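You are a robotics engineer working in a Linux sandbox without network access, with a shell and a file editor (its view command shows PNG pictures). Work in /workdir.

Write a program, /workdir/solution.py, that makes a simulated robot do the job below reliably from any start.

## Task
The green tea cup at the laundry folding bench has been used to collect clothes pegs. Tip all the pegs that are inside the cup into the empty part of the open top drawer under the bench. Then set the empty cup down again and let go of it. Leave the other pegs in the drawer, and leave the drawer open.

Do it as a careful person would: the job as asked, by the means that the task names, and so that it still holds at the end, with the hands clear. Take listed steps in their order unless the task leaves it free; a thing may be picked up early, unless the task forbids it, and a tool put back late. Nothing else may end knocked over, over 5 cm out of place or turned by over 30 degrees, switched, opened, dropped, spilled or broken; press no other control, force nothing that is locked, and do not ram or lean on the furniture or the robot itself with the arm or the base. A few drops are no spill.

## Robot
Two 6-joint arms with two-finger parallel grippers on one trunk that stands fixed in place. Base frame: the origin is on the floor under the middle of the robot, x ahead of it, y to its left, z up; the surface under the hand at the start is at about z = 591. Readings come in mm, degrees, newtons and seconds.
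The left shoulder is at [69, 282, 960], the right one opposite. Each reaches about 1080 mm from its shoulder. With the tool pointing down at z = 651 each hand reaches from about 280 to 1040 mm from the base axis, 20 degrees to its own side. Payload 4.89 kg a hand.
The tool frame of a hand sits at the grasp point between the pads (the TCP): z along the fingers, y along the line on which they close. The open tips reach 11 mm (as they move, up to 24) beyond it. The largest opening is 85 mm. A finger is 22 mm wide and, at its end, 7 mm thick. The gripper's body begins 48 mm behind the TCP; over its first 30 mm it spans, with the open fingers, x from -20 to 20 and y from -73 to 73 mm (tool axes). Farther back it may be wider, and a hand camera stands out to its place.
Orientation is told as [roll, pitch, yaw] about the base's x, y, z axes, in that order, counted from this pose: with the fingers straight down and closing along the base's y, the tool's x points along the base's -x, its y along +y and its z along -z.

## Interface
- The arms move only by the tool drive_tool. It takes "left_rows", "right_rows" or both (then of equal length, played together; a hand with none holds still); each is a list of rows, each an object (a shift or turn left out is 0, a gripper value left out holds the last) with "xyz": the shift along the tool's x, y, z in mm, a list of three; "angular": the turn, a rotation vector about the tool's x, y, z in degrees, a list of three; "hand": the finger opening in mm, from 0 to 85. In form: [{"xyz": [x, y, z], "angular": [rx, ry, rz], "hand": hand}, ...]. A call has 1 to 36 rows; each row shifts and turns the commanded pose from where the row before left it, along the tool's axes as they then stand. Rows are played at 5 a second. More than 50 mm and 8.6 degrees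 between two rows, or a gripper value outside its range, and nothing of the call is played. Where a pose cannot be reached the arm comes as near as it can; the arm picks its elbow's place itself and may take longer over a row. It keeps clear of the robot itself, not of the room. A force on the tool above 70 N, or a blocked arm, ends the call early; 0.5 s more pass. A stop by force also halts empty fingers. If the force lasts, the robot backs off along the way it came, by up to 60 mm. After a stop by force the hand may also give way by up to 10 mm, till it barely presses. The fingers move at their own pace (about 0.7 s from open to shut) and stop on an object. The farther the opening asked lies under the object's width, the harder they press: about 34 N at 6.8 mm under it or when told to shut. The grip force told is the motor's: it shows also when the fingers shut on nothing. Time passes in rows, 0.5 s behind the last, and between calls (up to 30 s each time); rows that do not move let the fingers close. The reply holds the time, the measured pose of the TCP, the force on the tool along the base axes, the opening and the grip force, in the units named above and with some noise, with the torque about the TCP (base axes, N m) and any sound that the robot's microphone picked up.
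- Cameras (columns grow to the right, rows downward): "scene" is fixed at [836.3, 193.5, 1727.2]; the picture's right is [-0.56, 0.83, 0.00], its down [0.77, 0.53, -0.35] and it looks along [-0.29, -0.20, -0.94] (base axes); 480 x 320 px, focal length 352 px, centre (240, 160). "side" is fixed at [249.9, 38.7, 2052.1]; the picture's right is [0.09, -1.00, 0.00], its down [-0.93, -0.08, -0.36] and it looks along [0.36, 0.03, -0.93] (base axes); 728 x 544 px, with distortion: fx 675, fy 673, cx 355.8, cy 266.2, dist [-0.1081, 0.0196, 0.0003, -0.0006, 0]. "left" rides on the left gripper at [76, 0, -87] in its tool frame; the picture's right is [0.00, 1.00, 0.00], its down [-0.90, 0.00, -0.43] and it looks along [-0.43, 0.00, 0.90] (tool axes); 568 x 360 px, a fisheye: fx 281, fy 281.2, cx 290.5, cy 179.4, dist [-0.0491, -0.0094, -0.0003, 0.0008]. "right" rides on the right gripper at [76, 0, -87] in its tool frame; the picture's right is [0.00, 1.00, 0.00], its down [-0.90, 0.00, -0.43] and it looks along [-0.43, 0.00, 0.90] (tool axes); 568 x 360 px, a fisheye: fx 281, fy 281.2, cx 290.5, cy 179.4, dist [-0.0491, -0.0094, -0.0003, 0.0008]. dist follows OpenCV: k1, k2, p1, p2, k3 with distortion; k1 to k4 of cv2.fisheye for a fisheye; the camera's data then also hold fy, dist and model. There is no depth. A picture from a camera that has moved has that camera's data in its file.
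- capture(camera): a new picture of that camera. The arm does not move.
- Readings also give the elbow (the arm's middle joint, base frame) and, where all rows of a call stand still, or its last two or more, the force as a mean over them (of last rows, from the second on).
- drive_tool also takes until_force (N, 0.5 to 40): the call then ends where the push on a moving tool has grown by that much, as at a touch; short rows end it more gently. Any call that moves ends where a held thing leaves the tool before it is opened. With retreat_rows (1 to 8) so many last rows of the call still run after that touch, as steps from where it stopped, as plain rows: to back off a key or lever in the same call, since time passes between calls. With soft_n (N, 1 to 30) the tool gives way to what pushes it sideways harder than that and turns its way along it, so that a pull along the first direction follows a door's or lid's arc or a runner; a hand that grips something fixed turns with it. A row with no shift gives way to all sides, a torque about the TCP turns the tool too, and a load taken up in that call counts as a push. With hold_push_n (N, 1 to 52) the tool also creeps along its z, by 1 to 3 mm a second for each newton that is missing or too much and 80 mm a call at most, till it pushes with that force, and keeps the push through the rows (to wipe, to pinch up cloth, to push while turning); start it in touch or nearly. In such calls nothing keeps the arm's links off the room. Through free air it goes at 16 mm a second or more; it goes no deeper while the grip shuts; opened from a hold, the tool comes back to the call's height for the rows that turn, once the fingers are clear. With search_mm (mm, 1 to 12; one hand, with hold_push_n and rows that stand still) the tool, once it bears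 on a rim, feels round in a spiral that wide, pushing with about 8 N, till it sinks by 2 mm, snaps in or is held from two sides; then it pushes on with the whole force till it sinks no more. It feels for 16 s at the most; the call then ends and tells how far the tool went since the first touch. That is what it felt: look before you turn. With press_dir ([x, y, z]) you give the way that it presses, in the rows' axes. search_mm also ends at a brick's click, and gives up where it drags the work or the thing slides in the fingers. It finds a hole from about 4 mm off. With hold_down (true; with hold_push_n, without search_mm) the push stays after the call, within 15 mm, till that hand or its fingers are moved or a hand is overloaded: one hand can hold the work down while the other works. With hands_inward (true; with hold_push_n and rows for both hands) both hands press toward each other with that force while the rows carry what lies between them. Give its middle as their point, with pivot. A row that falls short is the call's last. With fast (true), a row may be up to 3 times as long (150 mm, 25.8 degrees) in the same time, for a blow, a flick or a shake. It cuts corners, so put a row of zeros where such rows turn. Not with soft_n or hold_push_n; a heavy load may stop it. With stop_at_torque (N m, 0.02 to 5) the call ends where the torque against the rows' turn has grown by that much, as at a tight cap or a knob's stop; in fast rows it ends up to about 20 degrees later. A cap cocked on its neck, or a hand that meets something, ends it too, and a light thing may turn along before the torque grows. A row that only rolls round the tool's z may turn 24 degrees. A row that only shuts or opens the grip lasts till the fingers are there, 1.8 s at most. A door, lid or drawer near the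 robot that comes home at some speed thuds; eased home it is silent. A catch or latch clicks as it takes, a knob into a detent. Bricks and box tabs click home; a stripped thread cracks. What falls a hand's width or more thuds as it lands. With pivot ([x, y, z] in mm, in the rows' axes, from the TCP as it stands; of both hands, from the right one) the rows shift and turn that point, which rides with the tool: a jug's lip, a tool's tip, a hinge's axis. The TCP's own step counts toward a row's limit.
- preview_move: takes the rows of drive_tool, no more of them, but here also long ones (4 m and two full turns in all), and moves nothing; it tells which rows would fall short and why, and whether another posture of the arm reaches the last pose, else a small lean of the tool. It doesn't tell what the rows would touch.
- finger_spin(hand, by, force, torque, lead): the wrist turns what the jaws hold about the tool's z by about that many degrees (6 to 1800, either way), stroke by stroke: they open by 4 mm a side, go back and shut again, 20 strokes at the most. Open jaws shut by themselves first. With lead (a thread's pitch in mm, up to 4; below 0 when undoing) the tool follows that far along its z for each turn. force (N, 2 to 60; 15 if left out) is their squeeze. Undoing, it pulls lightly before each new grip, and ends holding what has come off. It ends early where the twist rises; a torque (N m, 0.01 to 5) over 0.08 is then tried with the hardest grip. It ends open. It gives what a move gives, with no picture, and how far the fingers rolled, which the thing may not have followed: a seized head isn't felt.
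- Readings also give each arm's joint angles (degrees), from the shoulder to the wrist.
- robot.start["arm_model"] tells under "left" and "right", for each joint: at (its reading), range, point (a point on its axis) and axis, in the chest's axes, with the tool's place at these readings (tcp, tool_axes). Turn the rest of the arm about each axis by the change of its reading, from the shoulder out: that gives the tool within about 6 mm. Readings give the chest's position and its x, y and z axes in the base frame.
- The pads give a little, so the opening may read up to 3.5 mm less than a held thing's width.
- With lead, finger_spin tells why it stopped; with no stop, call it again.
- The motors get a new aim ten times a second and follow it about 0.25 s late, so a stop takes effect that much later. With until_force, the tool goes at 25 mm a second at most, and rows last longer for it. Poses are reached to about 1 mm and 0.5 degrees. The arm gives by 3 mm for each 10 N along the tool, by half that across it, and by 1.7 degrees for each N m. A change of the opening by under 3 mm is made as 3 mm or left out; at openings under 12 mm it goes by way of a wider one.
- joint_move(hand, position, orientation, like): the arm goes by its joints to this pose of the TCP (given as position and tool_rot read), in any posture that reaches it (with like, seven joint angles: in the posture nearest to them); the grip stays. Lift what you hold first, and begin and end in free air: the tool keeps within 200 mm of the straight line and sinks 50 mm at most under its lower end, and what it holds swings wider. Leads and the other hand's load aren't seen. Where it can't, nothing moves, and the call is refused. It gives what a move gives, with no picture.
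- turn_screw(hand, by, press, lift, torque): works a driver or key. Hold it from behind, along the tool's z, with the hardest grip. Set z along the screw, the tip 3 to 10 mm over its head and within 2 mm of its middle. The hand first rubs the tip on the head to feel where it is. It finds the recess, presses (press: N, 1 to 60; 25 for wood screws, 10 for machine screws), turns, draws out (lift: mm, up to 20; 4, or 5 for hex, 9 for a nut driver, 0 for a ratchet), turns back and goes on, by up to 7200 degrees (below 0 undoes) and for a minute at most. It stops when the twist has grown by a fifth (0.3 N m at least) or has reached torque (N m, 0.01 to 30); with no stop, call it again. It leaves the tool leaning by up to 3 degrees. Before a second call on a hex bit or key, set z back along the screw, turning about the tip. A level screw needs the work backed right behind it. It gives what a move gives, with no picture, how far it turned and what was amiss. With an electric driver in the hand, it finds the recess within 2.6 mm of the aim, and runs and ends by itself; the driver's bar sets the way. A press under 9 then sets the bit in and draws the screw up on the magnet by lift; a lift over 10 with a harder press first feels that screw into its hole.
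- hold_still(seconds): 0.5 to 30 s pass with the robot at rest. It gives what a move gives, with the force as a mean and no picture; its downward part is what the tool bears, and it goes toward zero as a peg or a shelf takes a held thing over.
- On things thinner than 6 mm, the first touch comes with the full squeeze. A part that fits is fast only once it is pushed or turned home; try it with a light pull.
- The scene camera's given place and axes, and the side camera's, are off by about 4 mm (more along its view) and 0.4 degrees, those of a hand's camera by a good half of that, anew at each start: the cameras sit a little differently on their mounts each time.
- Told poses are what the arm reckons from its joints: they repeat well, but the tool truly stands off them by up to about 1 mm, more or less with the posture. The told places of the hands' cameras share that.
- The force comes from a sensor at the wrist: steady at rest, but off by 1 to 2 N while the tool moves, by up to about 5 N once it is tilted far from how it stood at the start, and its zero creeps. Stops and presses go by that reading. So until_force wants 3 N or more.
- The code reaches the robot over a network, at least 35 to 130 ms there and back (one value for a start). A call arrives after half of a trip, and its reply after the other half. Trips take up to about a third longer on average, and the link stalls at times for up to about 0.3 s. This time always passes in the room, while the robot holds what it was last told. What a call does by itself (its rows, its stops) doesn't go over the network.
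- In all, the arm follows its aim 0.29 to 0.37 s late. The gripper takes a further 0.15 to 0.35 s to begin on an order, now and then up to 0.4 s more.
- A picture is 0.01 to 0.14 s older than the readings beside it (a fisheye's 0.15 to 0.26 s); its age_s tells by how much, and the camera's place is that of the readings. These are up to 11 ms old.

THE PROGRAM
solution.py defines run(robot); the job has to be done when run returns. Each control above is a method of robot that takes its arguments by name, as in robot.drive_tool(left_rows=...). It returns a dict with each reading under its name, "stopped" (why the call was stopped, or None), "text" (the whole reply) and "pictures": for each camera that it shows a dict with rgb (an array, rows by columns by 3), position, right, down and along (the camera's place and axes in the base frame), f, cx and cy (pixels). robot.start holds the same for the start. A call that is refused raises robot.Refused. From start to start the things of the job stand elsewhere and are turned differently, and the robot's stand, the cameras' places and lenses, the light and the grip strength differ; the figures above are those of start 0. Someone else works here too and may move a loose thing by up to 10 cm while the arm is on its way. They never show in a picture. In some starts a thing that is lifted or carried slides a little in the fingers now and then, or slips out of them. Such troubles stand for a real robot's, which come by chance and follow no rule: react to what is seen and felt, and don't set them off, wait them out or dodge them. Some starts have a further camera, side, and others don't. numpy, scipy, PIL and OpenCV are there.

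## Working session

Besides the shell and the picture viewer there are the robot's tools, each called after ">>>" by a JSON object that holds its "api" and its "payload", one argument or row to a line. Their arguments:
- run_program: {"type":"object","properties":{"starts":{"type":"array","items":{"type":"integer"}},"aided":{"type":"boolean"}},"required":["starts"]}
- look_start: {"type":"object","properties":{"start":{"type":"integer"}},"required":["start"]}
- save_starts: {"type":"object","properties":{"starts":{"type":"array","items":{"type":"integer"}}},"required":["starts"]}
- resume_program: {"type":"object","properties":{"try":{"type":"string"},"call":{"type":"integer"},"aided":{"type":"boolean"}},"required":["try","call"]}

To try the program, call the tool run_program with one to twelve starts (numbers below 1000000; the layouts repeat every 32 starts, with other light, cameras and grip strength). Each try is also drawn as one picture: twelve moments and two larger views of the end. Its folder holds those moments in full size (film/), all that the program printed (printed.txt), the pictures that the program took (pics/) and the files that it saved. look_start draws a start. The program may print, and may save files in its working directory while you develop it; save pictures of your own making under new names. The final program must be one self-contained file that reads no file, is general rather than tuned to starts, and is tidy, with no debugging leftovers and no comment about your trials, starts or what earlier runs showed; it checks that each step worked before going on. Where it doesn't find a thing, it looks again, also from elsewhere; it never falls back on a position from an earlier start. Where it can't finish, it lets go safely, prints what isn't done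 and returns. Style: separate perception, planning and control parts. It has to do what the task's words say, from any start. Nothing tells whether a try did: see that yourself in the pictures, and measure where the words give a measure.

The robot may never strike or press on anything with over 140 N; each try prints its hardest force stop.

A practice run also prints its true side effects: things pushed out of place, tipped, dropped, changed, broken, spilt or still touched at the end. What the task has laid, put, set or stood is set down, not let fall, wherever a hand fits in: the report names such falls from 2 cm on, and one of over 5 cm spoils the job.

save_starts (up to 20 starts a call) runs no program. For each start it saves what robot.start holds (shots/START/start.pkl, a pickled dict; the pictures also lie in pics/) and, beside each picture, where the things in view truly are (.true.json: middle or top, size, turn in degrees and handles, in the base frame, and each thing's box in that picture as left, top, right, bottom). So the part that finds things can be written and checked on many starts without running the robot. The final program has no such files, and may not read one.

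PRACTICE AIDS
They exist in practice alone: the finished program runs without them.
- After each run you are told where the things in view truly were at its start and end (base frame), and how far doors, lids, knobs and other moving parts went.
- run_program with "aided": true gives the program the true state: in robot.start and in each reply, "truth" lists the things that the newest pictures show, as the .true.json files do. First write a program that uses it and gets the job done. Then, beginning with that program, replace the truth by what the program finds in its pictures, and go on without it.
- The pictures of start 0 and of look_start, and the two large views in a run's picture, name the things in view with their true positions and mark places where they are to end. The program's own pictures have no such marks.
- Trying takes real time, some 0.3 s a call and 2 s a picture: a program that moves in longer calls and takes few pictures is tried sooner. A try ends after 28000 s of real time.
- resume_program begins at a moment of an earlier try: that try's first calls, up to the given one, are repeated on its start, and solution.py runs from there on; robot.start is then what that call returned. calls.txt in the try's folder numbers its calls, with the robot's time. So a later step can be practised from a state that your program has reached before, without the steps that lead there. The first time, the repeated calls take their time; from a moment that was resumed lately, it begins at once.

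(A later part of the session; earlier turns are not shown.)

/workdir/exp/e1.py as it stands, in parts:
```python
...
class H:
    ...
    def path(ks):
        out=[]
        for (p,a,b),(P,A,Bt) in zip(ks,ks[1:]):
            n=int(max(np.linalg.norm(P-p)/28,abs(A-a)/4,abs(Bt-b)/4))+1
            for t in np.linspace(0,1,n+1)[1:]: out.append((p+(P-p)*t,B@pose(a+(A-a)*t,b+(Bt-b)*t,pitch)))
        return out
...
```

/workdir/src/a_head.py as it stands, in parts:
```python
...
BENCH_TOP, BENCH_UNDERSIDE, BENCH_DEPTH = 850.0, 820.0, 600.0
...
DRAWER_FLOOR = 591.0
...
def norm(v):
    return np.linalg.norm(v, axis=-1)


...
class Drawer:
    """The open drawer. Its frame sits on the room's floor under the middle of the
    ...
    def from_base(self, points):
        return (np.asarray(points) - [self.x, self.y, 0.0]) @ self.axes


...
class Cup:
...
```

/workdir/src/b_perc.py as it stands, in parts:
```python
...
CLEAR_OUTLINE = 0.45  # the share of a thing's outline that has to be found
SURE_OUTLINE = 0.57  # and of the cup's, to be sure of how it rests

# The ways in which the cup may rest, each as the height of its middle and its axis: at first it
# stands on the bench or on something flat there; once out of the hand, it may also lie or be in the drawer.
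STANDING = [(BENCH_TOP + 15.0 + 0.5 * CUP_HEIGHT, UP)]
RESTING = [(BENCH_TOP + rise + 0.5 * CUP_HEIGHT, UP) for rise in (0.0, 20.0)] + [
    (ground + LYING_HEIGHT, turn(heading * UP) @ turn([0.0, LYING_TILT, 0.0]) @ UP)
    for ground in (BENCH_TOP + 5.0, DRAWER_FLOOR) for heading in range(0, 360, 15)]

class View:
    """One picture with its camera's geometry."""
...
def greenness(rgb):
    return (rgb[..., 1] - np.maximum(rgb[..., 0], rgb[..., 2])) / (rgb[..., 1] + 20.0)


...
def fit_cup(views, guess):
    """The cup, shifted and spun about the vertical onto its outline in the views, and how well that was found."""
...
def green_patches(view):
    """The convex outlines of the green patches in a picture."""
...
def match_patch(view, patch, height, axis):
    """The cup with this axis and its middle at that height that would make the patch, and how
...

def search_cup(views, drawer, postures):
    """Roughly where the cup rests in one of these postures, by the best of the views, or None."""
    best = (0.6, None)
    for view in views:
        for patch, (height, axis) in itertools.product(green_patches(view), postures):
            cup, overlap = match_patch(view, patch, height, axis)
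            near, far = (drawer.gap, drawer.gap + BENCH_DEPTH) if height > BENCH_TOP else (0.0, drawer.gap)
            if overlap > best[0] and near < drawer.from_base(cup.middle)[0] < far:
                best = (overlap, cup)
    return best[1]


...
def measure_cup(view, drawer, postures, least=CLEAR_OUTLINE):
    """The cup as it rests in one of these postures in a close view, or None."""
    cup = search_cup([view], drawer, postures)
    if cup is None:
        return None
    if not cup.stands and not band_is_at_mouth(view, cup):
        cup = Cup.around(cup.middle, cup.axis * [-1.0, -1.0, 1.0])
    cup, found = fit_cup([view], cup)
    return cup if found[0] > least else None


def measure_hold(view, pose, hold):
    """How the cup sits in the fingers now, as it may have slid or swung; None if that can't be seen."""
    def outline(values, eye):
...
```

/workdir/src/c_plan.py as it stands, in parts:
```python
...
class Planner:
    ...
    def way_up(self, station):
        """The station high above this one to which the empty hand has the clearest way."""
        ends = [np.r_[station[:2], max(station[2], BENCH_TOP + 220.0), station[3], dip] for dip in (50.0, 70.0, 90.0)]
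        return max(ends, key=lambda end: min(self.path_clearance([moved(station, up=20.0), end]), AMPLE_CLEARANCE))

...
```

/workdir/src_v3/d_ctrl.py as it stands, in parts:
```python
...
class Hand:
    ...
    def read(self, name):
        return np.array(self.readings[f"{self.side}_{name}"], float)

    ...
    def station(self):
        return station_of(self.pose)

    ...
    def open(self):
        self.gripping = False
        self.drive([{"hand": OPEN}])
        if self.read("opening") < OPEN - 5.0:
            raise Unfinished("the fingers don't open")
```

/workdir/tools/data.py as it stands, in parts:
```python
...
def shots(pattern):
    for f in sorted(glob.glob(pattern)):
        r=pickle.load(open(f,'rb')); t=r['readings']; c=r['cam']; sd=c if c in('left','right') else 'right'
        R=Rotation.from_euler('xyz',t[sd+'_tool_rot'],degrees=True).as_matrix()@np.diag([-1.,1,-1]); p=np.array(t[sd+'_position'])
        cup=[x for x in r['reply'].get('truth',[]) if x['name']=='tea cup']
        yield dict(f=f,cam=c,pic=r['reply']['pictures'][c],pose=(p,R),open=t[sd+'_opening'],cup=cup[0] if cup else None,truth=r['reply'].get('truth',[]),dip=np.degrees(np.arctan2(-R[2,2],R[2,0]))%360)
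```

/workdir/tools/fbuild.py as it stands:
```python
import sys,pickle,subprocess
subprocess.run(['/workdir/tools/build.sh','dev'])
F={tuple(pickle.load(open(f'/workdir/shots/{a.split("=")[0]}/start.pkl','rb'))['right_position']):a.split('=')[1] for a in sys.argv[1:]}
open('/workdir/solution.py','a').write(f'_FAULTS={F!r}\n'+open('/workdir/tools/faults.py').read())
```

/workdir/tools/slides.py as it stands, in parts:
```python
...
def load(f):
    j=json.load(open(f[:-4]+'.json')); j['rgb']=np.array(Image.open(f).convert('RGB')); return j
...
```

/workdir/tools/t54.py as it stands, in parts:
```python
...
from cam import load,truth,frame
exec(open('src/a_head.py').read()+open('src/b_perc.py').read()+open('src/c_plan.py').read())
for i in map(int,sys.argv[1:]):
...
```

```bash
cd /workdir && for s in 15 11 27; do echo "== $s"; tail -n 22 runs/026_start$s/log.txt | cut -c1-230; done; echo == 23; grep -v "search_cup\|fit_cup\|^route" runs/026_start23/log.txt | sed -n 14,75p | cut -c1-170
```

```text
== 15
  [3] drive_tool t=15.1 20 right [886.7, 12.3, 989.9] F [-2.3, -2.6, 0.7] open 85.3 0.1  
  [4] capture right [([981.0, -27.0, 911.0], 0)]
search_cup [988.2 -28.5 904. ] [  0.   0. 100.]
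fit_cup [979.7 -25.6 914.5] [  0.   0. 100.] [83.]
route pitch 28.0 grip [978.3 -25.  921.5 -24.   28. ] carry 3 tip [620.  -68.9 976.8 -45.   90. ] 7 clear 21
  [5] drive_tool t=18.2 7 right [921.9, -0.4, 984.4] F [-2.4, -2.1, 0.0] open 85.3 0.0  
  [6] capture right [([981.0, -27.0, 911.0], 0)]
fit_cup [982.  -25.8 912.8] [  0.   0. 100.] [68. 68.]
  [7] drive_tool t=21.1 10 right [980.4, -25.1, 919.6] F [-2.0, -2.4, -0.3] open 85.3 0.1  
  [8] capture right [([981.0, -27.0, 911.0], 0)]
fit_cup [981.9 -25.3 912.7] [  0.   0. 100.] [87.]
reach_round_cup True
  [9] drive_tool t=23.3 1 right [980.5, -25.4, 919.7] F [-2.3, -2.3, 0.1] open 63.7 38.6  
  [10] drive_tool t=25.1 6 right [980.1, -25.5, 954.2] F [-2.1, -2.5, -2.0] open 63.2 37.8  
  [11] drive_tool t=27.1 7 right [807.2, -45.8, 956.3] F [-2.1, -2.7, -0.7] open 85.3 0.1  
  [12] drive_tool t=27.9 1 right [807.5, -45.9, 956.5] F [-2.4, -3.0, -0.3] open 85.3 0.1  
  [13] drive_tool t=30.2 8 right [806.5, -45.8, 1070.1] F [-2.3, -1.7, 0.2] open 85.3 0.1  
  [14] capture right [([883.0, -35.0, 889.0], 0)]
search_cup [885.8 -33.1 889. ] [  0.   0. 100.]
fit_cup [893.2 -30.5 865.5] [  0.   0. 100.] [83.]
route None
route None
== 11
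  [15] capture right [([808.0, 15.0, 881.0], 88)]
search_cup [807.6  16.8 887. ] [-86.4  49.9   7. ]
fit_cup [808.   16.4 886.8] [-86.2  50.2   7. ] [73.]
rescue grip [802.   19.9 888.8 149.8 114. ] carry 3
  [16] drive_tool t=39.7 36 right [770.8, 26.2, 1031.5] F [0.4, -0.4, 1.5] open 85.1 0.0  
  [17] drive_tool t=43.6 16 right [763.2, 43.7, 1018.1] F [0.6, -0.6, 1.6] open 85.1 0.0  
  [18] capture right [([808.0, 15.0, 881.0], 88)]
search_cup [810.8  11.9 887. ] [-86.4  49.9   7. ]
fit_cup [805.9  16.6 887.9] [-90.   43.1   7. ] [82.]
rescue grip [799.7  19.5 889.9 154.4 114. ] carry 3
  [19] drive_tool t=45.9 7 right [774.5, 31.5, 984.0] F [-0.2, -0.2, 1.8] open 85.1 0.1  
  [20] capture right [([808.0, 15.0, 881.0], 88)]
fit_cup [805.7  16.4 887.9] [-90.3  42.4   7. ] [78. 82.]
  [21] drive_tool t=53.7 35 right [798.7, 20.4, 891.1] F [-0.1, -0.5, 1.4] open 85.1 0.0  
  [22] capture right [([808.0, 15.0, 881.0], 88)]
fit_cup [805.1  15.1 885.9] [-85.5  51.5   7. ] [58.]
reach_round_cup True
  [23] drive_tool t=55.7 1 right [798.3, 19.5, 891.0] F [0.1, -0.5, 2.0] open 66.0 25.1  
  [24] drive_tool t=57.7 9 right [798.9, 19.4, 935.1] F [-0.1, 0.2, -0.4] open 39.6 1.9 stopped in row 8 (right hand): the held thing left the tool; the commanded pose is now the measured one 
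  [25] hold_still t=58.8 0 right [798.8, 20.0, 936.3] F [0.7, 0.5, 2.5] open 0.0 15.0  
  [26] drive_tool t=60.5 1 right [798.8, 19.7, 935.4] F [-0.3, -0.2, -0.2] open 85.1 0.1  
  [27] drive_tool t=61.9 13 right [797.4, 19.3, 972.0] F [0.2, -0.1, -0.5] open 85.1 0.2  ['right hand out of reach, approached as far as the arm can: row 4 (row 4: joint 3 at its end (1 is at the shoulder); short by 13.0 mm and 4
== 27
fit_cup [988.4 -79.8 911.8] [  0.   0. 100.] [80.]
route pitch 28.0 grip [987.2 -79.  918.8 -32.   28. ] carry 3 tip [619.4 -69.7 976.8 -45.1  90. ] 7 clear 23
  [15] drive_tool t=55.3 6 right [934.8, -46.3, 981.7] F [1.5, 1.0, 0.7] open 85.0 0.2  
  [16] capture right [([985.0, -80.0, 911.0], 0)]
fit_cup [985.5 -78.3 914.3] [  0.   0. 100.] [73. 72.]
  [17] drive_tool t=58.4 10 right [984.3, -77.2, 921.2] F [1.7, 0.1, 1.1] open 85.0 0.1  
  [18] capture right [([985.0, -80.0, 911.0], 0)]
fit_cup [985.  -77.5 915.4] [  0.   0. 100.] [87.]
reach_round_cup True
  [19] drive_tool t=60.9 1 right [984.0, -77.0, 921.2] F [1.7, 0.8, 3.5] open 65.1 21.5  
  [20] drive_tool t=62.9 6 right [984.4, -77.1, 955.7] F [1.5, 0.6, -0.9] open 64.4 20.2  
  [21] capture right [([987.0, -79.0, 945.0], 1)]
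measure_hold pitch 26.3 height 45.6 ahead 2.5
sits_well True
  [22] drive_tool t=66.9 24 right [723.9, -72.5, 966.2] F [1.0, 0.0, 0.4] open 0.0 14.5 stopped in row 15 (right hand): the held thing left the tool; the commanded pose is now the measured one ['heard: thud, thud']
  [23] hold_still t=68.0 0 right [724.2, -72.2, 965.8] F [1.0, 0.0, 0.1] open 0.0 17.8  
  [24] drive_tool t=70.1 1 right [724.2, -72.2, 966.2] F [1.1, -0.2, 0.1] open 84.6 0.1  
  [25] drive_tool t=72.3 7 right [723.8, -72.4, 1070.0] F [0.8, 0.3, -0.2] open 84.6 0.0  
  [26] capture right [([676.0, -225.0, 621.0], 88)]
search_cup [ 677.8 -225.8  623. ] [-86.4  49.9   7. ]
fit_cup [ 677.8 -226.2  622.6] [-90.3  42.5   7. ] [72.]
rescue None
== 23
  [10] drive_tool t=27.6 6 right [882.4, -118.4, 955.2] F [-1.7, 0.7, -0.2] open 64.8 31.6  
  [11] drive_tool t=29.2 4 right [793.0, -120.4, 955.6] F [-1.2, 0.8, -0.5] open 84.8 0.0  
  [12] drive_tool t=30.2 1 right [793.0, -120.4, 955.8] F [-1.0, 0.1, -0.4] open 84.8 0.1  
  [13] drive_tool t=32.8 9 right [793.7, -120.5, 1070.5] F [-0.8, 0.3, -0.3] open 84.8 0.0  
  [14] capture right [([885.0, -118.0, 911.0], 0)]
  [15] drive_tool t=42.2 36 right [795.3, -91.5, 984.9] F [-0.8, 0.0, -0.4] open 84.8 0.0  
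  [16] drive_tool t=44.2 6 right [779.5, -85.3, 979.6] F [-1.4, 0.3, -0.5] open 84.8 0.1  
  [17] capture right [([885.0, -118.0, 911.0], 0)]
  [18] drive_tool t=48.0 6 right [819.4, -95.9, 973.7] F [-2.2, 0.4, -0.8] open 84.8 0.0  
  [19] capture right [([885.0, -118.0, 911.0], 0)]
  [20] drive_tool t=51.1 10 right [879.9, -118.3, 919.1] F [-1.7, 0.0, -0.4] open 84.8 0.0  
  [21] capture right [([885.0, -118.0, 911.0], 0)]
reach_round_cup True
  [22] drive_tool t=53.5 1 right [880.1, -117.9, 919.2] F [-2.1, 0.7, -0.2] open 65.2 31.6  
  [23] drive_tool t=55.5 6 right [880.2, -118.2, 954.0] F [-1.6, 0.6, -1.9] open 65.5 32.3  
  [24] capture right [([885.0, -120.0, 924.0], 0)]
measure_hold pitch 17.1 height 68.4 ahead 3.8
sits_well False
  [25] drive_tool t=57.1 3 right [878.9, -117.4, 954.1] F [-2.1, 0.3, -2.1] open 65.5 31.9  
  [26] drive_tool t=59.1 11 right [879.3, -117.6, 942.3] F [-1.3, 0.4, -0.1] open 65.5 31.6 stopped in row 6 (right hand): the force on the tool changed by as much as was
  [27] hold_still t=60.2 0 right [879.3, -117.6, 942.4] F [-1.6, 0.6, 0.2] open 65.5 31.1  
  [28] drive_tool t=61.6 1 right [879.3, -117.6, 942.4] F [-2.0, 0.1, -0.2] open 85.2 0.1  
  [29] drive_tool t=64.6 11 right [775.6, -84.0, 1002.9] F [-1.6, 0.2, -0.4] open 85.2 0.1  
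  [30] capture right [([886.0, -120.0, 911.0], 0)]
  [31] drive_tool t=68.1 5 right [777.8, -84.5, 984.2] F [-1.9, 0.5, -0.2] open 85.2 0.0  
  [32] capture right [([886.0, -120.0, 911.0], 0)]
  [33] drive_tool t=72.0 6 right [818.4, -98.4, 973.3] F [-1.3, 0.2, -0.5] open 85.2 0.1  
  [34] capture right [([886.0, -120.0, 911.0], 0)]
  [35] drive_tool t=75.0 10 right [881.0, -117.7, 919.7] F [-1.9, 0.6, -0.2] open 85.2 0.1  
  [36] capture right [([886.0, -120.0, 911.0], 0)]
reach_round_cup True
  [37] drive_tool t=77.5 1 right [880.9, -117.6, 919.9] F [-2.1, 0.8, -0.1] open 63.5 31.0  
  [38] drive_tool t=79.5 6 right [880.9, -117.1, 954.4] F [-1.8, 0.6, -2.4] open 64.5 31.8  
  [39] capture right [([887.0, -118.0, 914.0], 2)]
measure_hold pitch 28.7 height 87.7 ahead 6.0
sits_well False
  [40] drive_tool t=81.5 5 right [874.9, -119.0, 966.4] F [-1.0, 0.3, -1.9] open 64.5 31.9  
  [41] drive_tool t=83.5 9 right [875.5, -118.8, 955.0] F [-1.3, 0.5, 0.4] open 64.5 32.0 stopped in row 6 (right hand): the force on the tool changed by as much as was a
  [42] hold_still t=84.6 0 right [875.4, -118.8, 955.0] F [-1.5, 0.6, -0.2] open 64.5 31.0  
  [43] drive_tool t=86.2 1 right [875.4, -118.8, 955.1] F [-1.6, 0.4, -0.1] open 85.2 0.1  
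  [44] drive_tool t=89.2 11 right [779.0, -88.8, 1033.5] F [-0.6, 0.3, -0.7] open 85.2 0.0  
  [45] capture right [([872.0, -115.0, 911.0], 0)]
  [46] drive_tool t=98.9 36 right [773.9, -117.0, 992.6] F [-0.8, 0.1, 0.1] open 85.2 0.1  
  [47] drive_tool t=102.8 15 right [766.9, -81.0, 977.9] F [-1.2, 0.2, -0.1] open 85.2 0.1  
  [48] capture right [([872.0, -115.0, 911.0], 0)]
  [49] drive_tool t=106.4 6 right [805.5, -94.9, 978.6] F [-1.9, 0.2, -0.2] open 85.2 0.0  
  [50] capture right [([872.0, -115.0, 911.0], 0)]
  [51] drive_tool t=109.4 10 right [866.5, -114.4, 920.2] F [-1.3, 0.4, -0.1] open 85.2 0.1  
  [52] capture right [([872.0, -115.0, 911.0], 0)]
reach_round_cup True
  [53] drive_tool t=111.9 1 right [866.3, -114.2, 920.4] F [-2.5, 0.6, 0.5] open 63.5 31.8  
  [54] drive_tool t=113.9 6 right [866.9, -114.4, 955.1] F [-1.4, 0.2, -2.6] open 62.8 28.8  
  [55] capture right [([874.0, -116.0, 946.0], 1)]
measure_hold pitch 20.7 height 46.7 ahead 5.0
sits_well True
  [56] drive_tool t=119.1 21 right [556.3, -132.5, 977.0] F [0.2, 0.0, -1.2] open 64.0 32.3  
  [57] capture right [([539.0, -123.0, 962.0], 69)]
measure_hold pitch 15.8 height 61.0 ahead 3.0
sits_well False
  [58] drive_tool t=124.5 22 right [866.7, -113.0, 970.4] F [-2.0, -0.2, -1.8] open 64.0 31.7  
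  [59] capture right [([870.0, -113.0, 946.0], 7)]
measure_hold pitch 14.8 height 62.1 ahead 4.8
```

View /workdir/runs/026_start27/film.png

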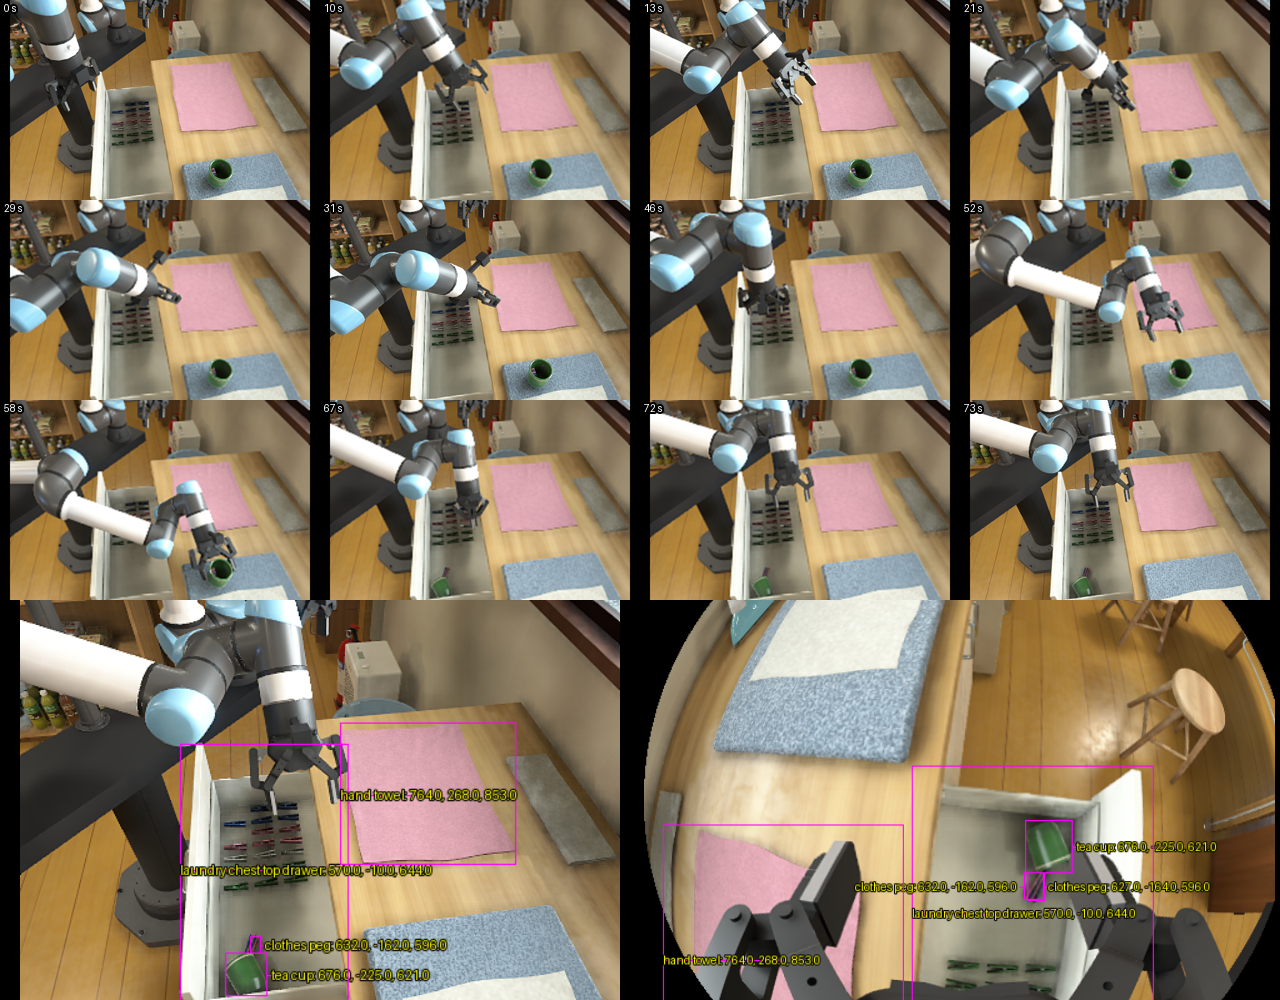

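```bash
cd /workdir && python3 - <<'EOF'
p='src/b_perc.py'; s=open(p).read()
s=s.replace("for ground in (BENCH_TOP + 5.0, DRAWER_FLOOR)","for ground in (BENCH_TOP, DRAWER_FLOOR)")
s=s.replace('''    cup, found = fit_cup([view], cup)
    return cup if found[0] > least else None
''','''    cup, found = fit_cup([view], cup)
    if cup.stands and cup.foot[2] < BENCH_TOP:  # one view tells the direction better than the distance
        sight = cup.middle - view.eye
        cup = Cup(cup.foot + sight * (BENCH_TOP - cup.foot[2]) / sight[2], cup.axis)
    return cup if found[0] > least else None
''')
open(p,'w').write(s)
p='src/c_plan.py'; s=open(p).read()
s=s.replace('''        ends = [np.r_[station[:2], max(station[2], BENCH_TOP + 220.0), station[3], dip] for dip in (50.0, 70.0, 90.0)]
''','''        ends = [np.r_[station[:2], max(station[2], BENCH_TOP + rise), station[3], dip]
                for rise in (220.0, 140.0) for dip in (50.0, 70.0, 90.0, 110.0)]
''')
open(p,'w').write(s)
EOF
cat > tools/t55.py <<'EOF'
import sys,glob,os,pickle; sys.path.insert(0,'tools'); import data
exec(open('src/a_head.py').read()+open('src/b_perc.py').read())
from collections import Counter
C=Counter(); E={}
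for r in sys.argv[1:]:
    L=[l for l in open(r+'/log.txt') if l.startswith('fit_drawer')][-1].split(); d=Drawer(*map(float,L[1:5]))
    for s in data.shots(r+'/0*_right.pkl'):
        c=s['cup']
        if not c or s['open']<80 or norm(s['pose'][0]-c['centre'])<40: continue
        kind=('lying' if c.get('tilt',0)>45 else 'bare' if c['centre'][2]<900 else 'pad')+('D' if c['centre'][2]<700 else '')
        cup=measure_cup(View(s['pic']),d,RESTING,SURE_OUTLINE)
        got='none' if cup is None else 'stands' if cup.stands else 'lies'
        C[kind,got]+=1
        if cup is not None:
            e=cup.middle-c['centre']; E.setdefault(kind,[]).append(e)
            if (got=='lies')!=kind.startswith('lying') or norm(e)>22: print('  !',s['f'],kind,got,e.round())
print(sorted(C.items()))
for k,v in E.items(): v=np.array(v); print(k,'z mean %.1f sd %.1f, xy max %.0f'%(v[:,2].mean(),v[:,2].std(),norm(v[:,:2]).max()))
EOF
(OMP_NUM_THREADS=1 python3 tools/t55.py runs/021_* runs/022_* runs/025_* > /tmp/a.txt & OMP_NUM_THREADS=1 python3 tools/t55.py runs/023_* runs/024_* runs/026_* > /tmp/b.txt; wait); cat /tmp/a.txt /tmp/b.txt
```

```text
  ! runs/025_start22/002_right.pkl pad lies [-426.   47. -288.]
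[(('bare', 'stands'), 2), (('lying', 'lies'), 42), (('lying', 'none'), 7), (('lyingD', 'lies'), 10), (('lyingD', 'none'), 6), (('pad', 'lies'), 1), (('pad', 'none'), 36), (('pad', 'stands'), 66)]
pad z mean -5.4 sd 35.1, xy max 429
lyingD z mean 1.8 sd 0.3, xy max 12
lying z mean -0.1 sd 2.1, xy max 8
bare z mean 0.0 sd 0.0, xy max 2
  ! runs/024_start7/016_right.pkl bareD lies [-22.  -3. -12.]
[(('bare', 'stands'), 14), (('bareD', 'lies'), 1), (('bareD', 'none'), 1), (('lying', 'lies'), 22), (('lyingD', 'lies'), 2), (('lyingD', 'none'), 1), (('pad', 'none'), 32), (('pad', 'stands'), 69)]
pad z mean -0.5 sd 4.0, xy max 9
lying z mean 1.2 sd 2.1, xy max 5
bare z mean 0.0 sd 0.0, xy max 5
lyingD z mean 1.7 sd 0.1, xy max 10
bareD z mean -12.2 sd 0.0, xy max 22
```

```bash
cd /workdir && cat > tools/t56.py <<'EOF'
import sys,glob,os,pickle; sys.path.insert(0,'tools'); import data
exec(open('src/a_head.py').read()+open('src/b_perc.py').read())
def best(view,d,postures):
    b=(0,None,None)
    for patch,(h,a) in itertools.product(list(green_patches(view)),postures):
        cup,o=match_patch(view,patch,h,a)
        near,far=(d.gap,d.gap+BENCH_DEPTH) if h>BENCH_TOP else (0.,d.gap)
        if o>b[0] and near<d.from_base(cup.middle)[0]<far: b=(o,cup,patch)
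    return b
T=[];F=[]
for r in sys.argv[1:]:
    L=[l for l in open(r+'/log.txt') if l.startswith('fit_drawer')][-1].split(); d=Drawer(*map(float,L[1:5]))
    for s in data.shots(r+'/0*_right.pkl'):
        c=s['cup']
        if not c or s['open']<80 or norm(s['pose'][0]-c['centre'])<40: continue
        v=View(s['pic']); o,cup,patch=best(v,d,RESTING)
        if o<0.6: continue
        m=np.zeros(v.rgb.shape[:2],np.uint8); cv2.fillConvexPoly(m,patch.astype(np.int32),1)
        fill=(greenness(v.rgb)>0.08)[m>0].mean()
        (T if norm(cup.middle-c['centre'])<60 else F).append((round(o,2),round(float(fill),2)))
T=np.array(T); print('true',len(T),'overlap',np.percentile(T[:,0],[0,2,10,50]),'fill',np.percentile(T[:,1],[0,2,10,50])); print('false',F)
EOF
(OMP_NUM_THREADS=1 python3 tools/t56.py runs/021_* runs/022_* runs/025_* > /tmp/a.txt & OMP_NUM_THREADS=1 python3 tools/t56.py runs/023_* runs/024_* runs/026_* > /tmp/b.txt; wait); cat /tmp/a.txt /tmp/b.txt
```

```text
true 139 overlap [0.68   0.7304 0.83   0.94  ] fill [0.46   0.5656 0.72   0.82  ]
false [(0.6, 0.24), (0.63, 0.26), (0.61, 0.52), (0.6, 0.56), (0.61, 0.52)]
true 126 overlap [0.68  0.765 0.845 0.94 ] fill [0.39 0.58 0.67 0.79]
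false [(0.6, 0.34), (0.6, 0.52), (0.72, 0.29), (0.68, 0.34)]
```

```bash
cd /workdir && ls runs/020_start400/pics | head -30; cat runs/020_start400/pics/$(ls runs/020_start400/pics | grep right.json | sed -n 2p); ls -d runs/01[6-9]_* runs/020_* | wc -l
```

```text
52ls: cannot access 'runs/020_start400/pics': No such file or directory
ls: cannot access 'runs/020_start400/pics': No such file or directory
cat: runs/020_start400/pics/: No such file or directory
```

```bash
cd /workdir && ls -d runs/01[6-9]_* runs/020_* | tr '\n' ' '; ls runs/020_start426/pics | tr '\n' ' '; cat runs/020_start426/pics/$(ls runs/020_start426/pics | grep right.json | sed -n 3p)
```

```text
runs/016_start320 runs/016_start321 runs/016_start322 runs/016_start323 runs/016_start324 runs/016_start325 runs/016_start326 runs/016_start327 runs/016_start328 runs/016_start329 runs/016_start330 runs/016_start331 runs/017_start13 runs/017_start17 runs/017_start22 runs/017_start25 runs/017_start28 runs/017_start329 runs/017_start330 runs/017_start331 runs/018_start400 runs/018_start401 runs/018_start402 runs/018_start403 runs/018_start404 runs/018_start405 runs/018_start406 runs/018_start407 runs/018_start408 runs/018_start409 runs/018_start410 runs/018_start411 runs/019_start412 runs/019_start413 runs/019_start414 runs/019_start415 runs/019_start416 runs/019_start417 runs/019_start418 runs/019_start419 runs/019_start420 runs/019_start421 runs/020_start422 runs/020_start423 runs/020_start424 runs/020_start425 runs/020_start426 runs/020_start427 runs/020_start428 runs/020_start429 runs/020_start430 runs/020_start431 000_left.json 000_left.png 000_right.json 000_right.png 000_scene.json 000_scene.png 000_side.json 000_side.png 003_right.json 003_right.png 006_right.json 006_right.png 008_right.json 008_right.png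 011_right.json 011_right.png 014_right.json 014_right.png 017_right.json 017_right.png 022_right.json 022_right.png 025_right.json 025_right.png 028_right.json 028_right.png 035_right.json 035_right.png 038_right.json 038_right.png {"position": [743.8, -7.4, 1076.7], "right": [-0.3068, -0.9518, 0.0019], "down": [-0.6798, 0.2177, -0.7003], "along": [0.6662, -0.2161, -0.7138], "f": 281.0, "cx": 290.5, "cy": 179.4, "fy": 281.2, "dist": [-0.0491, -0.0094, -0.0003, 0.0008], "model": "fisheye", "age_s": 0.186}
```

```bash
cd /workdir && cat > tools/t57.py <<'EOF'
import sys,glob,os,json
from PIL import Image
exec(open('src/a_head.py').read()+open('src/b_perc.py').read())
def view(f):
    p=json.load(open(f[:-3]+'json')); p['rgb']=np.array(Image.open(f).convert('RGB')); return View(p)
def best(v,postures):
    return max(((o,c) for patch in list(green_patches(v)) for h,a in postures for c,o in [match_patch(v,patch,h,a)]),key=lambda t:t[0],default=(0,None))
A=[];B=[]
for r in sys.argv[1:]:
    fs=sorted(glob.glob(r+'/pics/*_right.png'))
    if len(fs)<10: continue
    v=view(fs[2]); o,c=best(v,STANDING); A.append((o,fit_cup([v],c)[1][0]))
    v=view(fs[-2]); o,c=best(v,RESTING); B.append((o,fit_cup([v],c)[1][0],c.stands))
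    if A[-1][0]<0.8 or B[-1][0]<0.8 or B[-1][1]<0.6 or not c.stands: print(r,np.round(A[-1],2),np.round(B[-1],2))
print(len(A),'look',np.percentile(A,[0,10,50],axis=0).round(2).T.tolist(),'after',np.percentile(np.array(B,float),[0,10,50],axis=0).round(2).T.tolist())
EOF
(OMP_NUM_THREADS=1 python3 tools/t57.py runs/016_* runs/018_* > /tmp/a.txt & OMP_NUM_THREADS=1 python3 tools/t57.py runs/017_* runs/019_* runs/020_* > /tmp/b.txt; wait); cat /tmp/a.txt /tmp/b.txt
```

```text
24 look [[0.88, 0.9, 0.92], [0.58, 0.67, 0.74]] after [[0.94, 0.94, 0.96], [0.63, 0.65, 0.73], [1.0, 1.0, 1.0]]
27 look [[0.89, 0.9, 0.93], [0.62, 0.65, 0.73]] after [[0.92, 0.95, 0.96], [0.65, 0.68, 0.77], [1.0, 1.0, 1.0]]
```

```bash
cd /workdir && python3 - <<'EOF'
p='src/b_perc.py'; s=open(p).read()
s=s.replace('''SURE_OUTLINE = 0.57  # and of the cup's, to be sure of how it rests
''','''SURE_OUTLINE = 0.57  # and of the cup's, to be sure of how it rests
FAR_OVERLAP, CLOSE_OVERLAP = 0.6, 0.72  # that a green patch must have with the cup's shape, by the view's distance
''')
s=s.replace('''def search_cup(views, drawer, postures):
    """Roughly where the cup rests in one of these postures, by the best of the views, or None."""
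    best = (0.6, None)''','''def search_cup(views, drawer, postures, least=FAR_OVERLAP):
    """Roughly where the cup rests in one of these postures, by the best of the views, or None."""
    best = (least, None)''')
s=s.replace("cup = search_cup([view], drawer, postures)\n","cup = search_cup([view], drawer, postures, CLOSE_OVERLAP)\n")
open(p,'w').write(s)
EOF
python3 tools/fbuild.py 15=drop0.75 11=drop0.7 4=drop0.8 22=drop0.75 17=drop0.7
```

```text
1293 solution.py
```

>>> {"api": "run_program", "payload": {
  "starts": [15,11,4,22,17,422],
  "aided": true
}}

```text
start 15: the program ran to its end; ended at 108 s after 42 calls; force stops 0; side effects: none; picture: runs/027_start15/film.png
truly, at the start (base frame, mm): tea cup middle [981.0, -27.0, 911.0], turned -135.0 degrees; laundry chest top drawer middle [570.0, -10.0, 644.0], slid to 300.0 (shut 0.0, open 420.0); clothes peg middle [973.0, -25.0, 908.0], turned -77.0 degrees; hand towel middle [764.0, 268.0, 853.0], its own corners [[740.0, 526.0, 854.0], [518.0, 322.0, 853.0], [787.0, 22.0, 854.0], [1009.0, 225.0, 854.0]], 100% lying open
truly, at the end (base frame, mm): tea cup middle [982.0, -28.0, 911.0], turned 59.0 degrees; laundry chest top drawer middle [570.0, -10.0, 644.0], slid to 300.0 (shut 0.0, open 420.0); clothes peg middle [667.0, -91.0, 596.0], turned -120.0 degrees; clothes peg middle [671.0, -88.0, 596.0], turned -117.0 degrees; hand towel middle [764.0, 268.0, 853.0], its own corners [[740.0, 526.0, 854.0], [518.0, 322.0, 853.0], [787.0, 22.0, 854.0], [1009.0, 225.0, 854.0]], 100% lying open
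truly, parts that move: laundry chest top drawer slides from 0 (shut) to 420 (open) mm: 300 at the start, 300 to 300 on the way, 300 at the end; clothes peg jaw turns from 0 (shut) to 17 (open) degrees: 5.6 at the start, 5.6 to 5.6 on the way, 5.6 at the end; clothes peg jaw turns from 0 (shut) to 17 (open) degrees: 5.7 at the start, 5.7 to 5.7 on the way, 5.7 at the end; clothes peg jaw turns from 0 (shut) to 17 (open) degrees: 5.7 at the start, 5.7 to 5.7 on the way, 5.7 at the end; clothes peg jaw turns from 0 (shut) to 17 (open) degrees: 5.7 at the start, 5.7 to 5.7 on the way, 5.7 at the end; clothes peg jaw turns from 0 (shut) to 17 (open) degrees: 5.6 at the start, 5.6 to 5.6 on the way, 5.6 at the end; clothes peg jaw turns from 0 (shut) to 17 (open) degrees: 5.7 at the start, 5.7 to 5.7 on the way, 5.7 at the end; clothes peg jaw turns from 0 (shut) to 17 (open) degrees: 5.6 at the start, 5.6 to 5.6 on the way, 5.6 at the end
FAULT drop0.75
Done: the pegs are in the drawer and the empty cup stands on the bench.
grip rescue rescue grip 26/47 24/50 empty 23/47 empty 25/47 108.2

start 11: the program ran to its end; ended at 113 s after 43 calls; force stops 0; side effects: none; picture: runs/027_start11/film.png
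truly, at the start (base frame, mm): tea cup middle [955.0, -11.0, 911.0], turned 93.0 degrees; laundry chest top drawer middle [535.0, 25.0, 644.0], slid to 300.0 (shut 0.0, open 420.0); clothes peg middle [960.0, -12.0, 908.0], turned 111.0 degrees; clothes peg middle [962.0, -16.0, 908.0], turned 111.0 degrees; hand towel middle [729.0, 303.0, 853.0], its own corners [[705.0, 561.0, 854.0], [483.0, 358.0, 853.0], [751.0, 57.0, 854.0], [974.0, 261.0, 854.0]], 100% lying open
truly, at the end (base frame, mm): tea cup middle [956.0, -12.0, 911.0], turned -9.0 degrees; laundry chest top drawer middle [535.0, 25.0, 644.0], slid to 300.0 (shut 0.0, open 420.0); clothes peg middle [614.0, -72.0, 596.0], turned 60.0 degrees; clothes peg middle [612.0, -77.0, 596.0], turned 56.0 degrees; hand towel middle [729.0, 303.0, 853.0], its own corners [[705.0, 561.0, 854.0], [483.0, 358.0, 853.0], [751.0, 57.0, 854.0], [974.0, 261.0, 854.0]], 100% lying open
truly, parts that move: laundry chest top drawer slides from 0 (shut) to 420 (open) mm: 300 at the start, 300 to 300 on the way, 300 at the end; clothes peg jaw turns from 0 (shut) to 17 (open) degrees: 5.7 at the start, 5.6 to 5.7 on the way, 5.6 at the end; clothes peg jaw turns from 0 (shut) to 17 (open) degrees: 5.8 at the start, 5.8 to 5.8 on the way, 5.8 at the end; clothes peg jaw turns from 0 (shut) to 17 (open) degrees: 5.7 at the start, 5.7 to 5.7 on the way, 5.7 at the end; clothes peg jaw turns from 0 (shut) to 17 (open) degrees: 5.7 at the start, 5.7 to 5.7 on the way, 5.7 at the end; clothes peg jaw turns from 0 (shut) to 17 (open) degrees: 5.6 at the start, 5.6 to 5.6 on the way, 5.6 at the end; clothes peg jaw turns from 0 (shut) to 17 (open) degrees: 5.6 at the start, 5.6 to 5.6 on the way, 5.6 at the end; clothes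 peg jaw turns from 0 (shut) to 17 (open) degrees: 5.7 at the start, 5.7 to 5.7 on the way, 5.7 at the end
FAULT drop0.7
Done: the pegs are in the drawer and the empty cup stands on the bench.
grip rescue rescue grip 27/46 30/51 empty 32/47 empty 33/45 112.7

start 4: the program ran to its end; ended at 182 s after 58 calls; force stops 0; side effects: none; picture: runs/027_start4/film.png
truly, at the start (base frame, mm): tea cup middle [990.0, -55.0, 911.0], turned -4.0 degrees; laundry chest top drawer middle [535.0, -45.0, 644.0], slid to 300.0 (shut 0.0, open 420.0); hand towel middle [729.0, 233.0, 853.0], its own corners [[705.0, 490.0, 854.0], [483.0, 287.0, 853.0], [751.0, -14.0, 854.0], [974.0, 190.0, 854.0]], 100% lying open
truly, at the end (base frame, mm): tea cup middle [990.0, -54.0, 911.0], turned 172.0 degrees; laundry chest top drawer middle [535.0, -45.0, 644.0], slid to 300.0 (shut 0.0, open 420.0); clothes peg middle [748.0, -50.0, 856.0], turned -178.0 degrees; hand towel middle [729.0, 233.0, 853.0], its own corners [[705.0, 490.0, 854.0], [483.0, 287.0, 853.0], [751.0, -14.0, 854.0], [974.0, 190.0, 854.0]], 100% lying open; clothes peg jaw middle [733.0, -51.0, 855.0], turned to 5.5 degrees (shut 0.0, open 17.0); clothes peg jaw middle [739.0, -50.0, 856.0], turned to 5.7 degrees (shut 0.0, open 17.0)
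truly, parts that move: laundry chest top drawer slides from 0 (shut) to 420 (open) mm: 300 at the start, 300 to 300 on the way, 300 at the end; clothes peg jaw turns from 0 (shut) to 17 (open) degrees: 5.7 at the start, 5.7 to 5.7 on the way, 5.7 at the end; clothes peg jaw turns from 0 (shut) to 17 (open) degrees: 5.7 at the start, 5.7 to 5.7 on the way, 5.7 at the end; clothes peg jaw turns from 0 (shut) to 17 (open) degrees: 5.6 at the start, 5.6 to 5.6 on the way, 5.6 at the end; iron heat dial turns from 0 (shut) to 270 (open) degrees: 0 at the start, 0 to 0 on the way, 0 at the end; clothes peg jaw turns from 0 (shut) to 17 (open) degrees: 5.7 at the start, 5.7 to 5.7 on the way, 5.7 at the end; clothes peg jaw turns from 0 (shut) to 17 (open) degrees: 5.6 at the start, 5.6 to 5.6 on the way, 5.6 at the end; clothes peg jaw turns from 0 (shut) to 17 (open) degrees: 5.7 at the start, 5.7 to 5.7 on the way, 5.7 at the end
FAULT drop0.8
Not done: no tipped peg is seen in the empty part of the drawer. The cup was seen empty. It was seen standing.
grip rescue rescue grip 25/46 25/48 empty 25/47 empty 25/45 182.0

start 22: the program ran to its end; ended at 92 s after 39 calls; force stops 0; side effects: none; picture: runs/027_start22/film.png
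truly, at the start (base frame, mm): tea cup middle [967.0, -54.0, 911.0], turned -11.0 degrees; laundry chest top drawer middle [535.0, -45.0, 644.0], slid to 300.0 (shut 0.0, open 420.0); clothes peg middle [977.0, -56.0, 908.0], turned 71.0 degrees; clothes peg middle [975.0, -61.0, 908.0], turned 71.0 degrees; hand towel middle [729.0, 233.0, 853.0], its own corners [[705.0, 490.0, 854.0], [483.0, 287.0, 853.0], [751.0, -14.0, 854.0], [974.0, 190.0, 854.0]], 100% lying open
truly, at the end (base frame, mm): tea cup middle [828.0, -69.0, 889.0], turned -24.0 degrees; laundry chest top drawer middle [535.0, -45.0, 644.0], slid to 300.0 (shut 0.0, open 420.0); clothes peg middle [608.0, -218.0, 597.0], turned -97.0 degrees; clothes peg middle [608.0, -217.0, 593.0], turned -97.0 degrees; hand towel middle [729.0, 233.0, 853.0], its own corners [[705.0, 490.0, 854.0], [483.0, 287.0, 853.0], [751.0, -14.0, 854.0], [974.0, 190.0, 854.0]], 100% lying open; clothes peg jaw middle [561.0, 0.0, 596.0], turned to -0.0 degrees (shut 0.0, open 17.0); clothes peg middle [553.0, 6.0, 596.0], turned -42.0 degrees; clothes peg jaw middle [529.0, 31.0, 596.0], turned to -0.0 degrees (shut 0.0, open 17.0); clothes peg jaw middle [608.0, -219.0, 606.0], turned to 5.4 degrees (shut 0.0, open 17.0); clothes peg middle [523.0, 38.0, 596.0], turned -48.0 degrees; clothes peg jaw middle [608.0, -218.0, 602.0], turned to 5.7 degrees (shut 0.0, open 17.0); clothes peg jaw middle [508.0, -53.0, 596.0], turned to -0.0 degrees (shut 0.0, open 17.0); clothes peg middle [500.0, -47.0, 596.0], turned -41.0 degrees; handkerchief middle [1122.0, -191.0, 873.0], its own corners [[1313.0, -183.0, 873.0], [1122.0, -6.0, 874.0], [941.0, -197.0, 873.0], [1132.0, -373.0, 874.0]], 100% lying open; clothes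 peg jaw middle [500.0, 60.0, 596.0], turned to -0.0 degrees (shut 0.0, open 17.0); ironing pad middle [1124.0, -191.0, 861.0], turned 135.0 degrees
truly, parts that move: laundry chest top drawer slides from 0 (shut) to 420 (open) mm: 300 at the start, 300 to 300 on the way, 300 at the end; clothes peg jaw turns from 0 (shut) to 17 (open) degrees: 5.7 at the start, 5.7 to 5.7 on the way, 5.7 at the end; clothes peg jaw turns from 0 (shut) to 17 (open) degrees: 5.6 at the start, 5.6 to 5.6 on the way, 5.6 at the end; iron heat dial turns from 0 (shut) to 270 (open) degrees: 0 at the start, 0 to 0 on the way, 0 at the end; clothes peg jaw turns from 0 (shut) to 17 (open) degrees: 5.7 at the start, 5.7 to 5.7 on the way, 5.7 at the end; clothes peg jaw turns from 0 (shut) to 17 (open) degrees: 5.6 at the start, 5.6 to 5.6 on the way, 5.6 at the end; clothes peg jaw turns from 0 (shut) to 17 (open) degrees: 5.7 at the start, 5.7 to 5.7 on the way, 5.7 at the end; clothes peg jaw turns from 0 (shut) to 17 (open) degrees: 5.6 at the start, 5.6 to 5.6 on the way, 5.6 at the end
FAULT drop0.75
Not done: no tipped peg is seen in the empty part of the drawer. The cup was seen empty. It was seen standing.
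grip grip 25/45 21/44 19/48 empty 23/43 empty 24/43 91.5

start 17: the program ran to its end; ended at 115 s after 43 calls; force stops 0; side effects: yunomi tipped; picture: runs/027_start17/film.png
truly, at the start (base frame, mm): tea cup middle [597.0, -618.0, 911.0], turned -81.0 degrees; laundry chest top drawer middle [396.0, -310.0, 644.0], slid to 300.0 (shut 0.0, open 420.0); clothes peg middle [588.0, -610.0, 908.0], turned -66.0 degrees; clothes peg middle [586.0, -606.0, 907.0], turned -66.0 degrees; clothes peg jaw middle [590.0, -613.0, 910.0], turned to 5.9 degrees (shut 0.0, open 17.0); clothes peg jaw middle [592.0, -618.0, 911.0], turned to 5.8 degrees (shut 0.0, open 17.0)
truly, at the end (base frame, mm): tea cup middle [343.0, -445.0, 630.0], turned -123.0 degrees; laundry chest top drawer middle [396.0, -310.0, 644.0], slid to 300.0 (shut 0.0, open 420.0); clothes peg middle [542.0, -372.0, 855.0], turned -179.0 degrees; clothes peg middle [548.0, -372.0, 856.0], turned 178.0 degrees; handkerchief middle [709.0, -828.0, 873.0], its own corners [[850.0, -958.0, 873.0], [839.0, -698.0, 874.0], [577.0, -704.0, 873.0], [587.0, -964.0, 874.0]], 100% lying open; ironing pad middle [710.0, -830.0, 861.0], turned 90.0 degrees; clothes peg jaw middle [533.0, -371.0, 855.0], turned to 5.5 degrees (shut 0.0, open 17.0); clothes peg jaw middle [539.0, -371.0, 856.0], turned to 5.7 degrees (shut 0.0, open 17.0)
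truly, parts that move: laundry chest top drawer slides from 0 (shut) to 420 (open) mm: 300 at the start, 300 to 300 on the way, 300 at the end; clothes peg jaw turns from 0 (shut) to 17 (open) degrees: 5.9 at the start, 5.9 to 5.9 on the way, 5.9 at the end; clothes peg jaw turns from 0 (shut) to 17 (open) degrees: 5.8 at the start, 5.8 to 5.8 on the way, 5.8 at the end; clothes peg jaw turns from 0 (shut) to 17 (open) degrees: 6 at the start, 6 to 6 on the way, 6 at the end; clothes peg jaw turns from 0 (shut) to 17 (open) degrees: 6.1 at the start, 6.1 to 6.1 on the way, 6.1 at the end; clothes peg jaw turns from 0 (shut) to 17 (open) degrees: 5.5 at the start, 5.5 to 5.5 on the way, 5.5 at the end; clothes peg jaw turns from 0 (shut) to 17 (open) degrees: 5.8 at the start, 5.8 to 5.8 on the way, 5.8 at the end; clothes peg jaw turns from 0 (shut) to 17 (open) degrees: 5.9 at the start, 5.8 to 5.9 on the way, 5.8 at the end
FAULT drop0.7
Not done: the cup can't be found again. The pegs may still be in the cup. It wasn't seen standing at the end.
grip rescue rescue grip 115.2

start 422: the program ran to its end; ended at 76 s after 28 calls; force stops 0; side effects: none; picture: runs/027_start422/film.png
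truly, at the start (base frame, mm): tea cup middle [704.0, -650.0, 911.0], turned -27.0 degrees; laundry chest top drawer middle [396.0, -310.0, 644.0], slid to 300.0 (shut 0.0, open 420.0); clothes peg middle [704.0, -658.0, 907.0], turned 7.0 degrees; clothes peg middle [700.0, -659.0, 907.0], turned 6.0 degrees; clothes peg jaw middle [709.0, -658.0, 908.0], turned to 5.7 degrees (shut 0.0, open 17.0); clothes peg jaw middle [713.0, -658.0, 907.0], turned to 5.6 degrees (shut 0.0, open 17.0); hand towel middle [730.0, -251.0, 853.0], its own corners [[895.0, -51.0, 854.0], [594.0, -38.0, 853.0], [572.0, -441.0, 854.0], [873.0, -454.0, 854.0]], 100% lying open; handkerchief middle [709.0, -828.0, 873.0], its own corners [[850.0, -958.0, 873.0], [839.0, -698.0, 874.0], [577.0, -704.0, 873.0], [587.0, -964.0, 874.0]], 100% lying open; ironing pad middle [710.0, -830.0, 861.0], turned 90.0 degrees
truly, at the end (base frame, mm): tea cup middle [703.0, -648.0, 911.0], turned -32.0 degrees; laundry chest top drawer middle [396.0, -310.0, 644.0], slid to 300.0 (shut 0.0, open 420.0); clothes peg middle [403.0, -467.0, 596.0], turned 52.0 degrees; clothes peg middle [400.0, -472.0, 596.0], turned 56.0 degrees; hand towel middle [730.0, -251.0, 853.0], its own corners [[895.0, -51.0, 854.0], [594.0, -38.0, 853.0], [572.0, -441.0, 854.0], [873.0, -454.0, 854.0]], 100% lying open
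truly, parts that move: laundry chest top drawer slides from 0 (shut) to 420 (open) mm: 300 at the start, 300 to 300 on the way, 300 at the end; clothes peg jaw turns from 0 (shut) to 17 (open) degrees: 5.7 at the start, 5.7 to 5.7 on the way, 5.7 at the end; clothes peg jaw turns from 0 (shut) to 17 (open) degrees: 5.6 at the start, 5.6 to 5.6 on the way, 5.6 at the end; iron heat dial turns from 0 (shut) to 270 (open) degrees: 0 at the start, 0 to 0 on the way, 0 at the end; clothes peg jaw turns from 0 (shut) to 17 (open) degrees: 5.6 at the start, 5.6 to 5.6 on the way, 5.6 at the end; clothes peg jaw turns from 0 (shut) to 17 (open) degrees: 5.7 at the start, 5.7 to 5.7 on the way, 5.7 at the end; clothes peg jaw turns from 0 (shut) to 17 (open) degrees: 5.6 at the start, 5.6 to 5.6 on the way, 5.6 at the end; clothes peg jaw turns from 0 (shut) to 17 (open) degrees: 5.7 at the start, 5.7 to 5.7 on the way, 5.7 at the end
FAULT 
Done: the pegs are in the drawer and the empty cup stands on the bench.
grip 26/47 26/48 26/48 empty 26/48 empty 28/41 75.9
```

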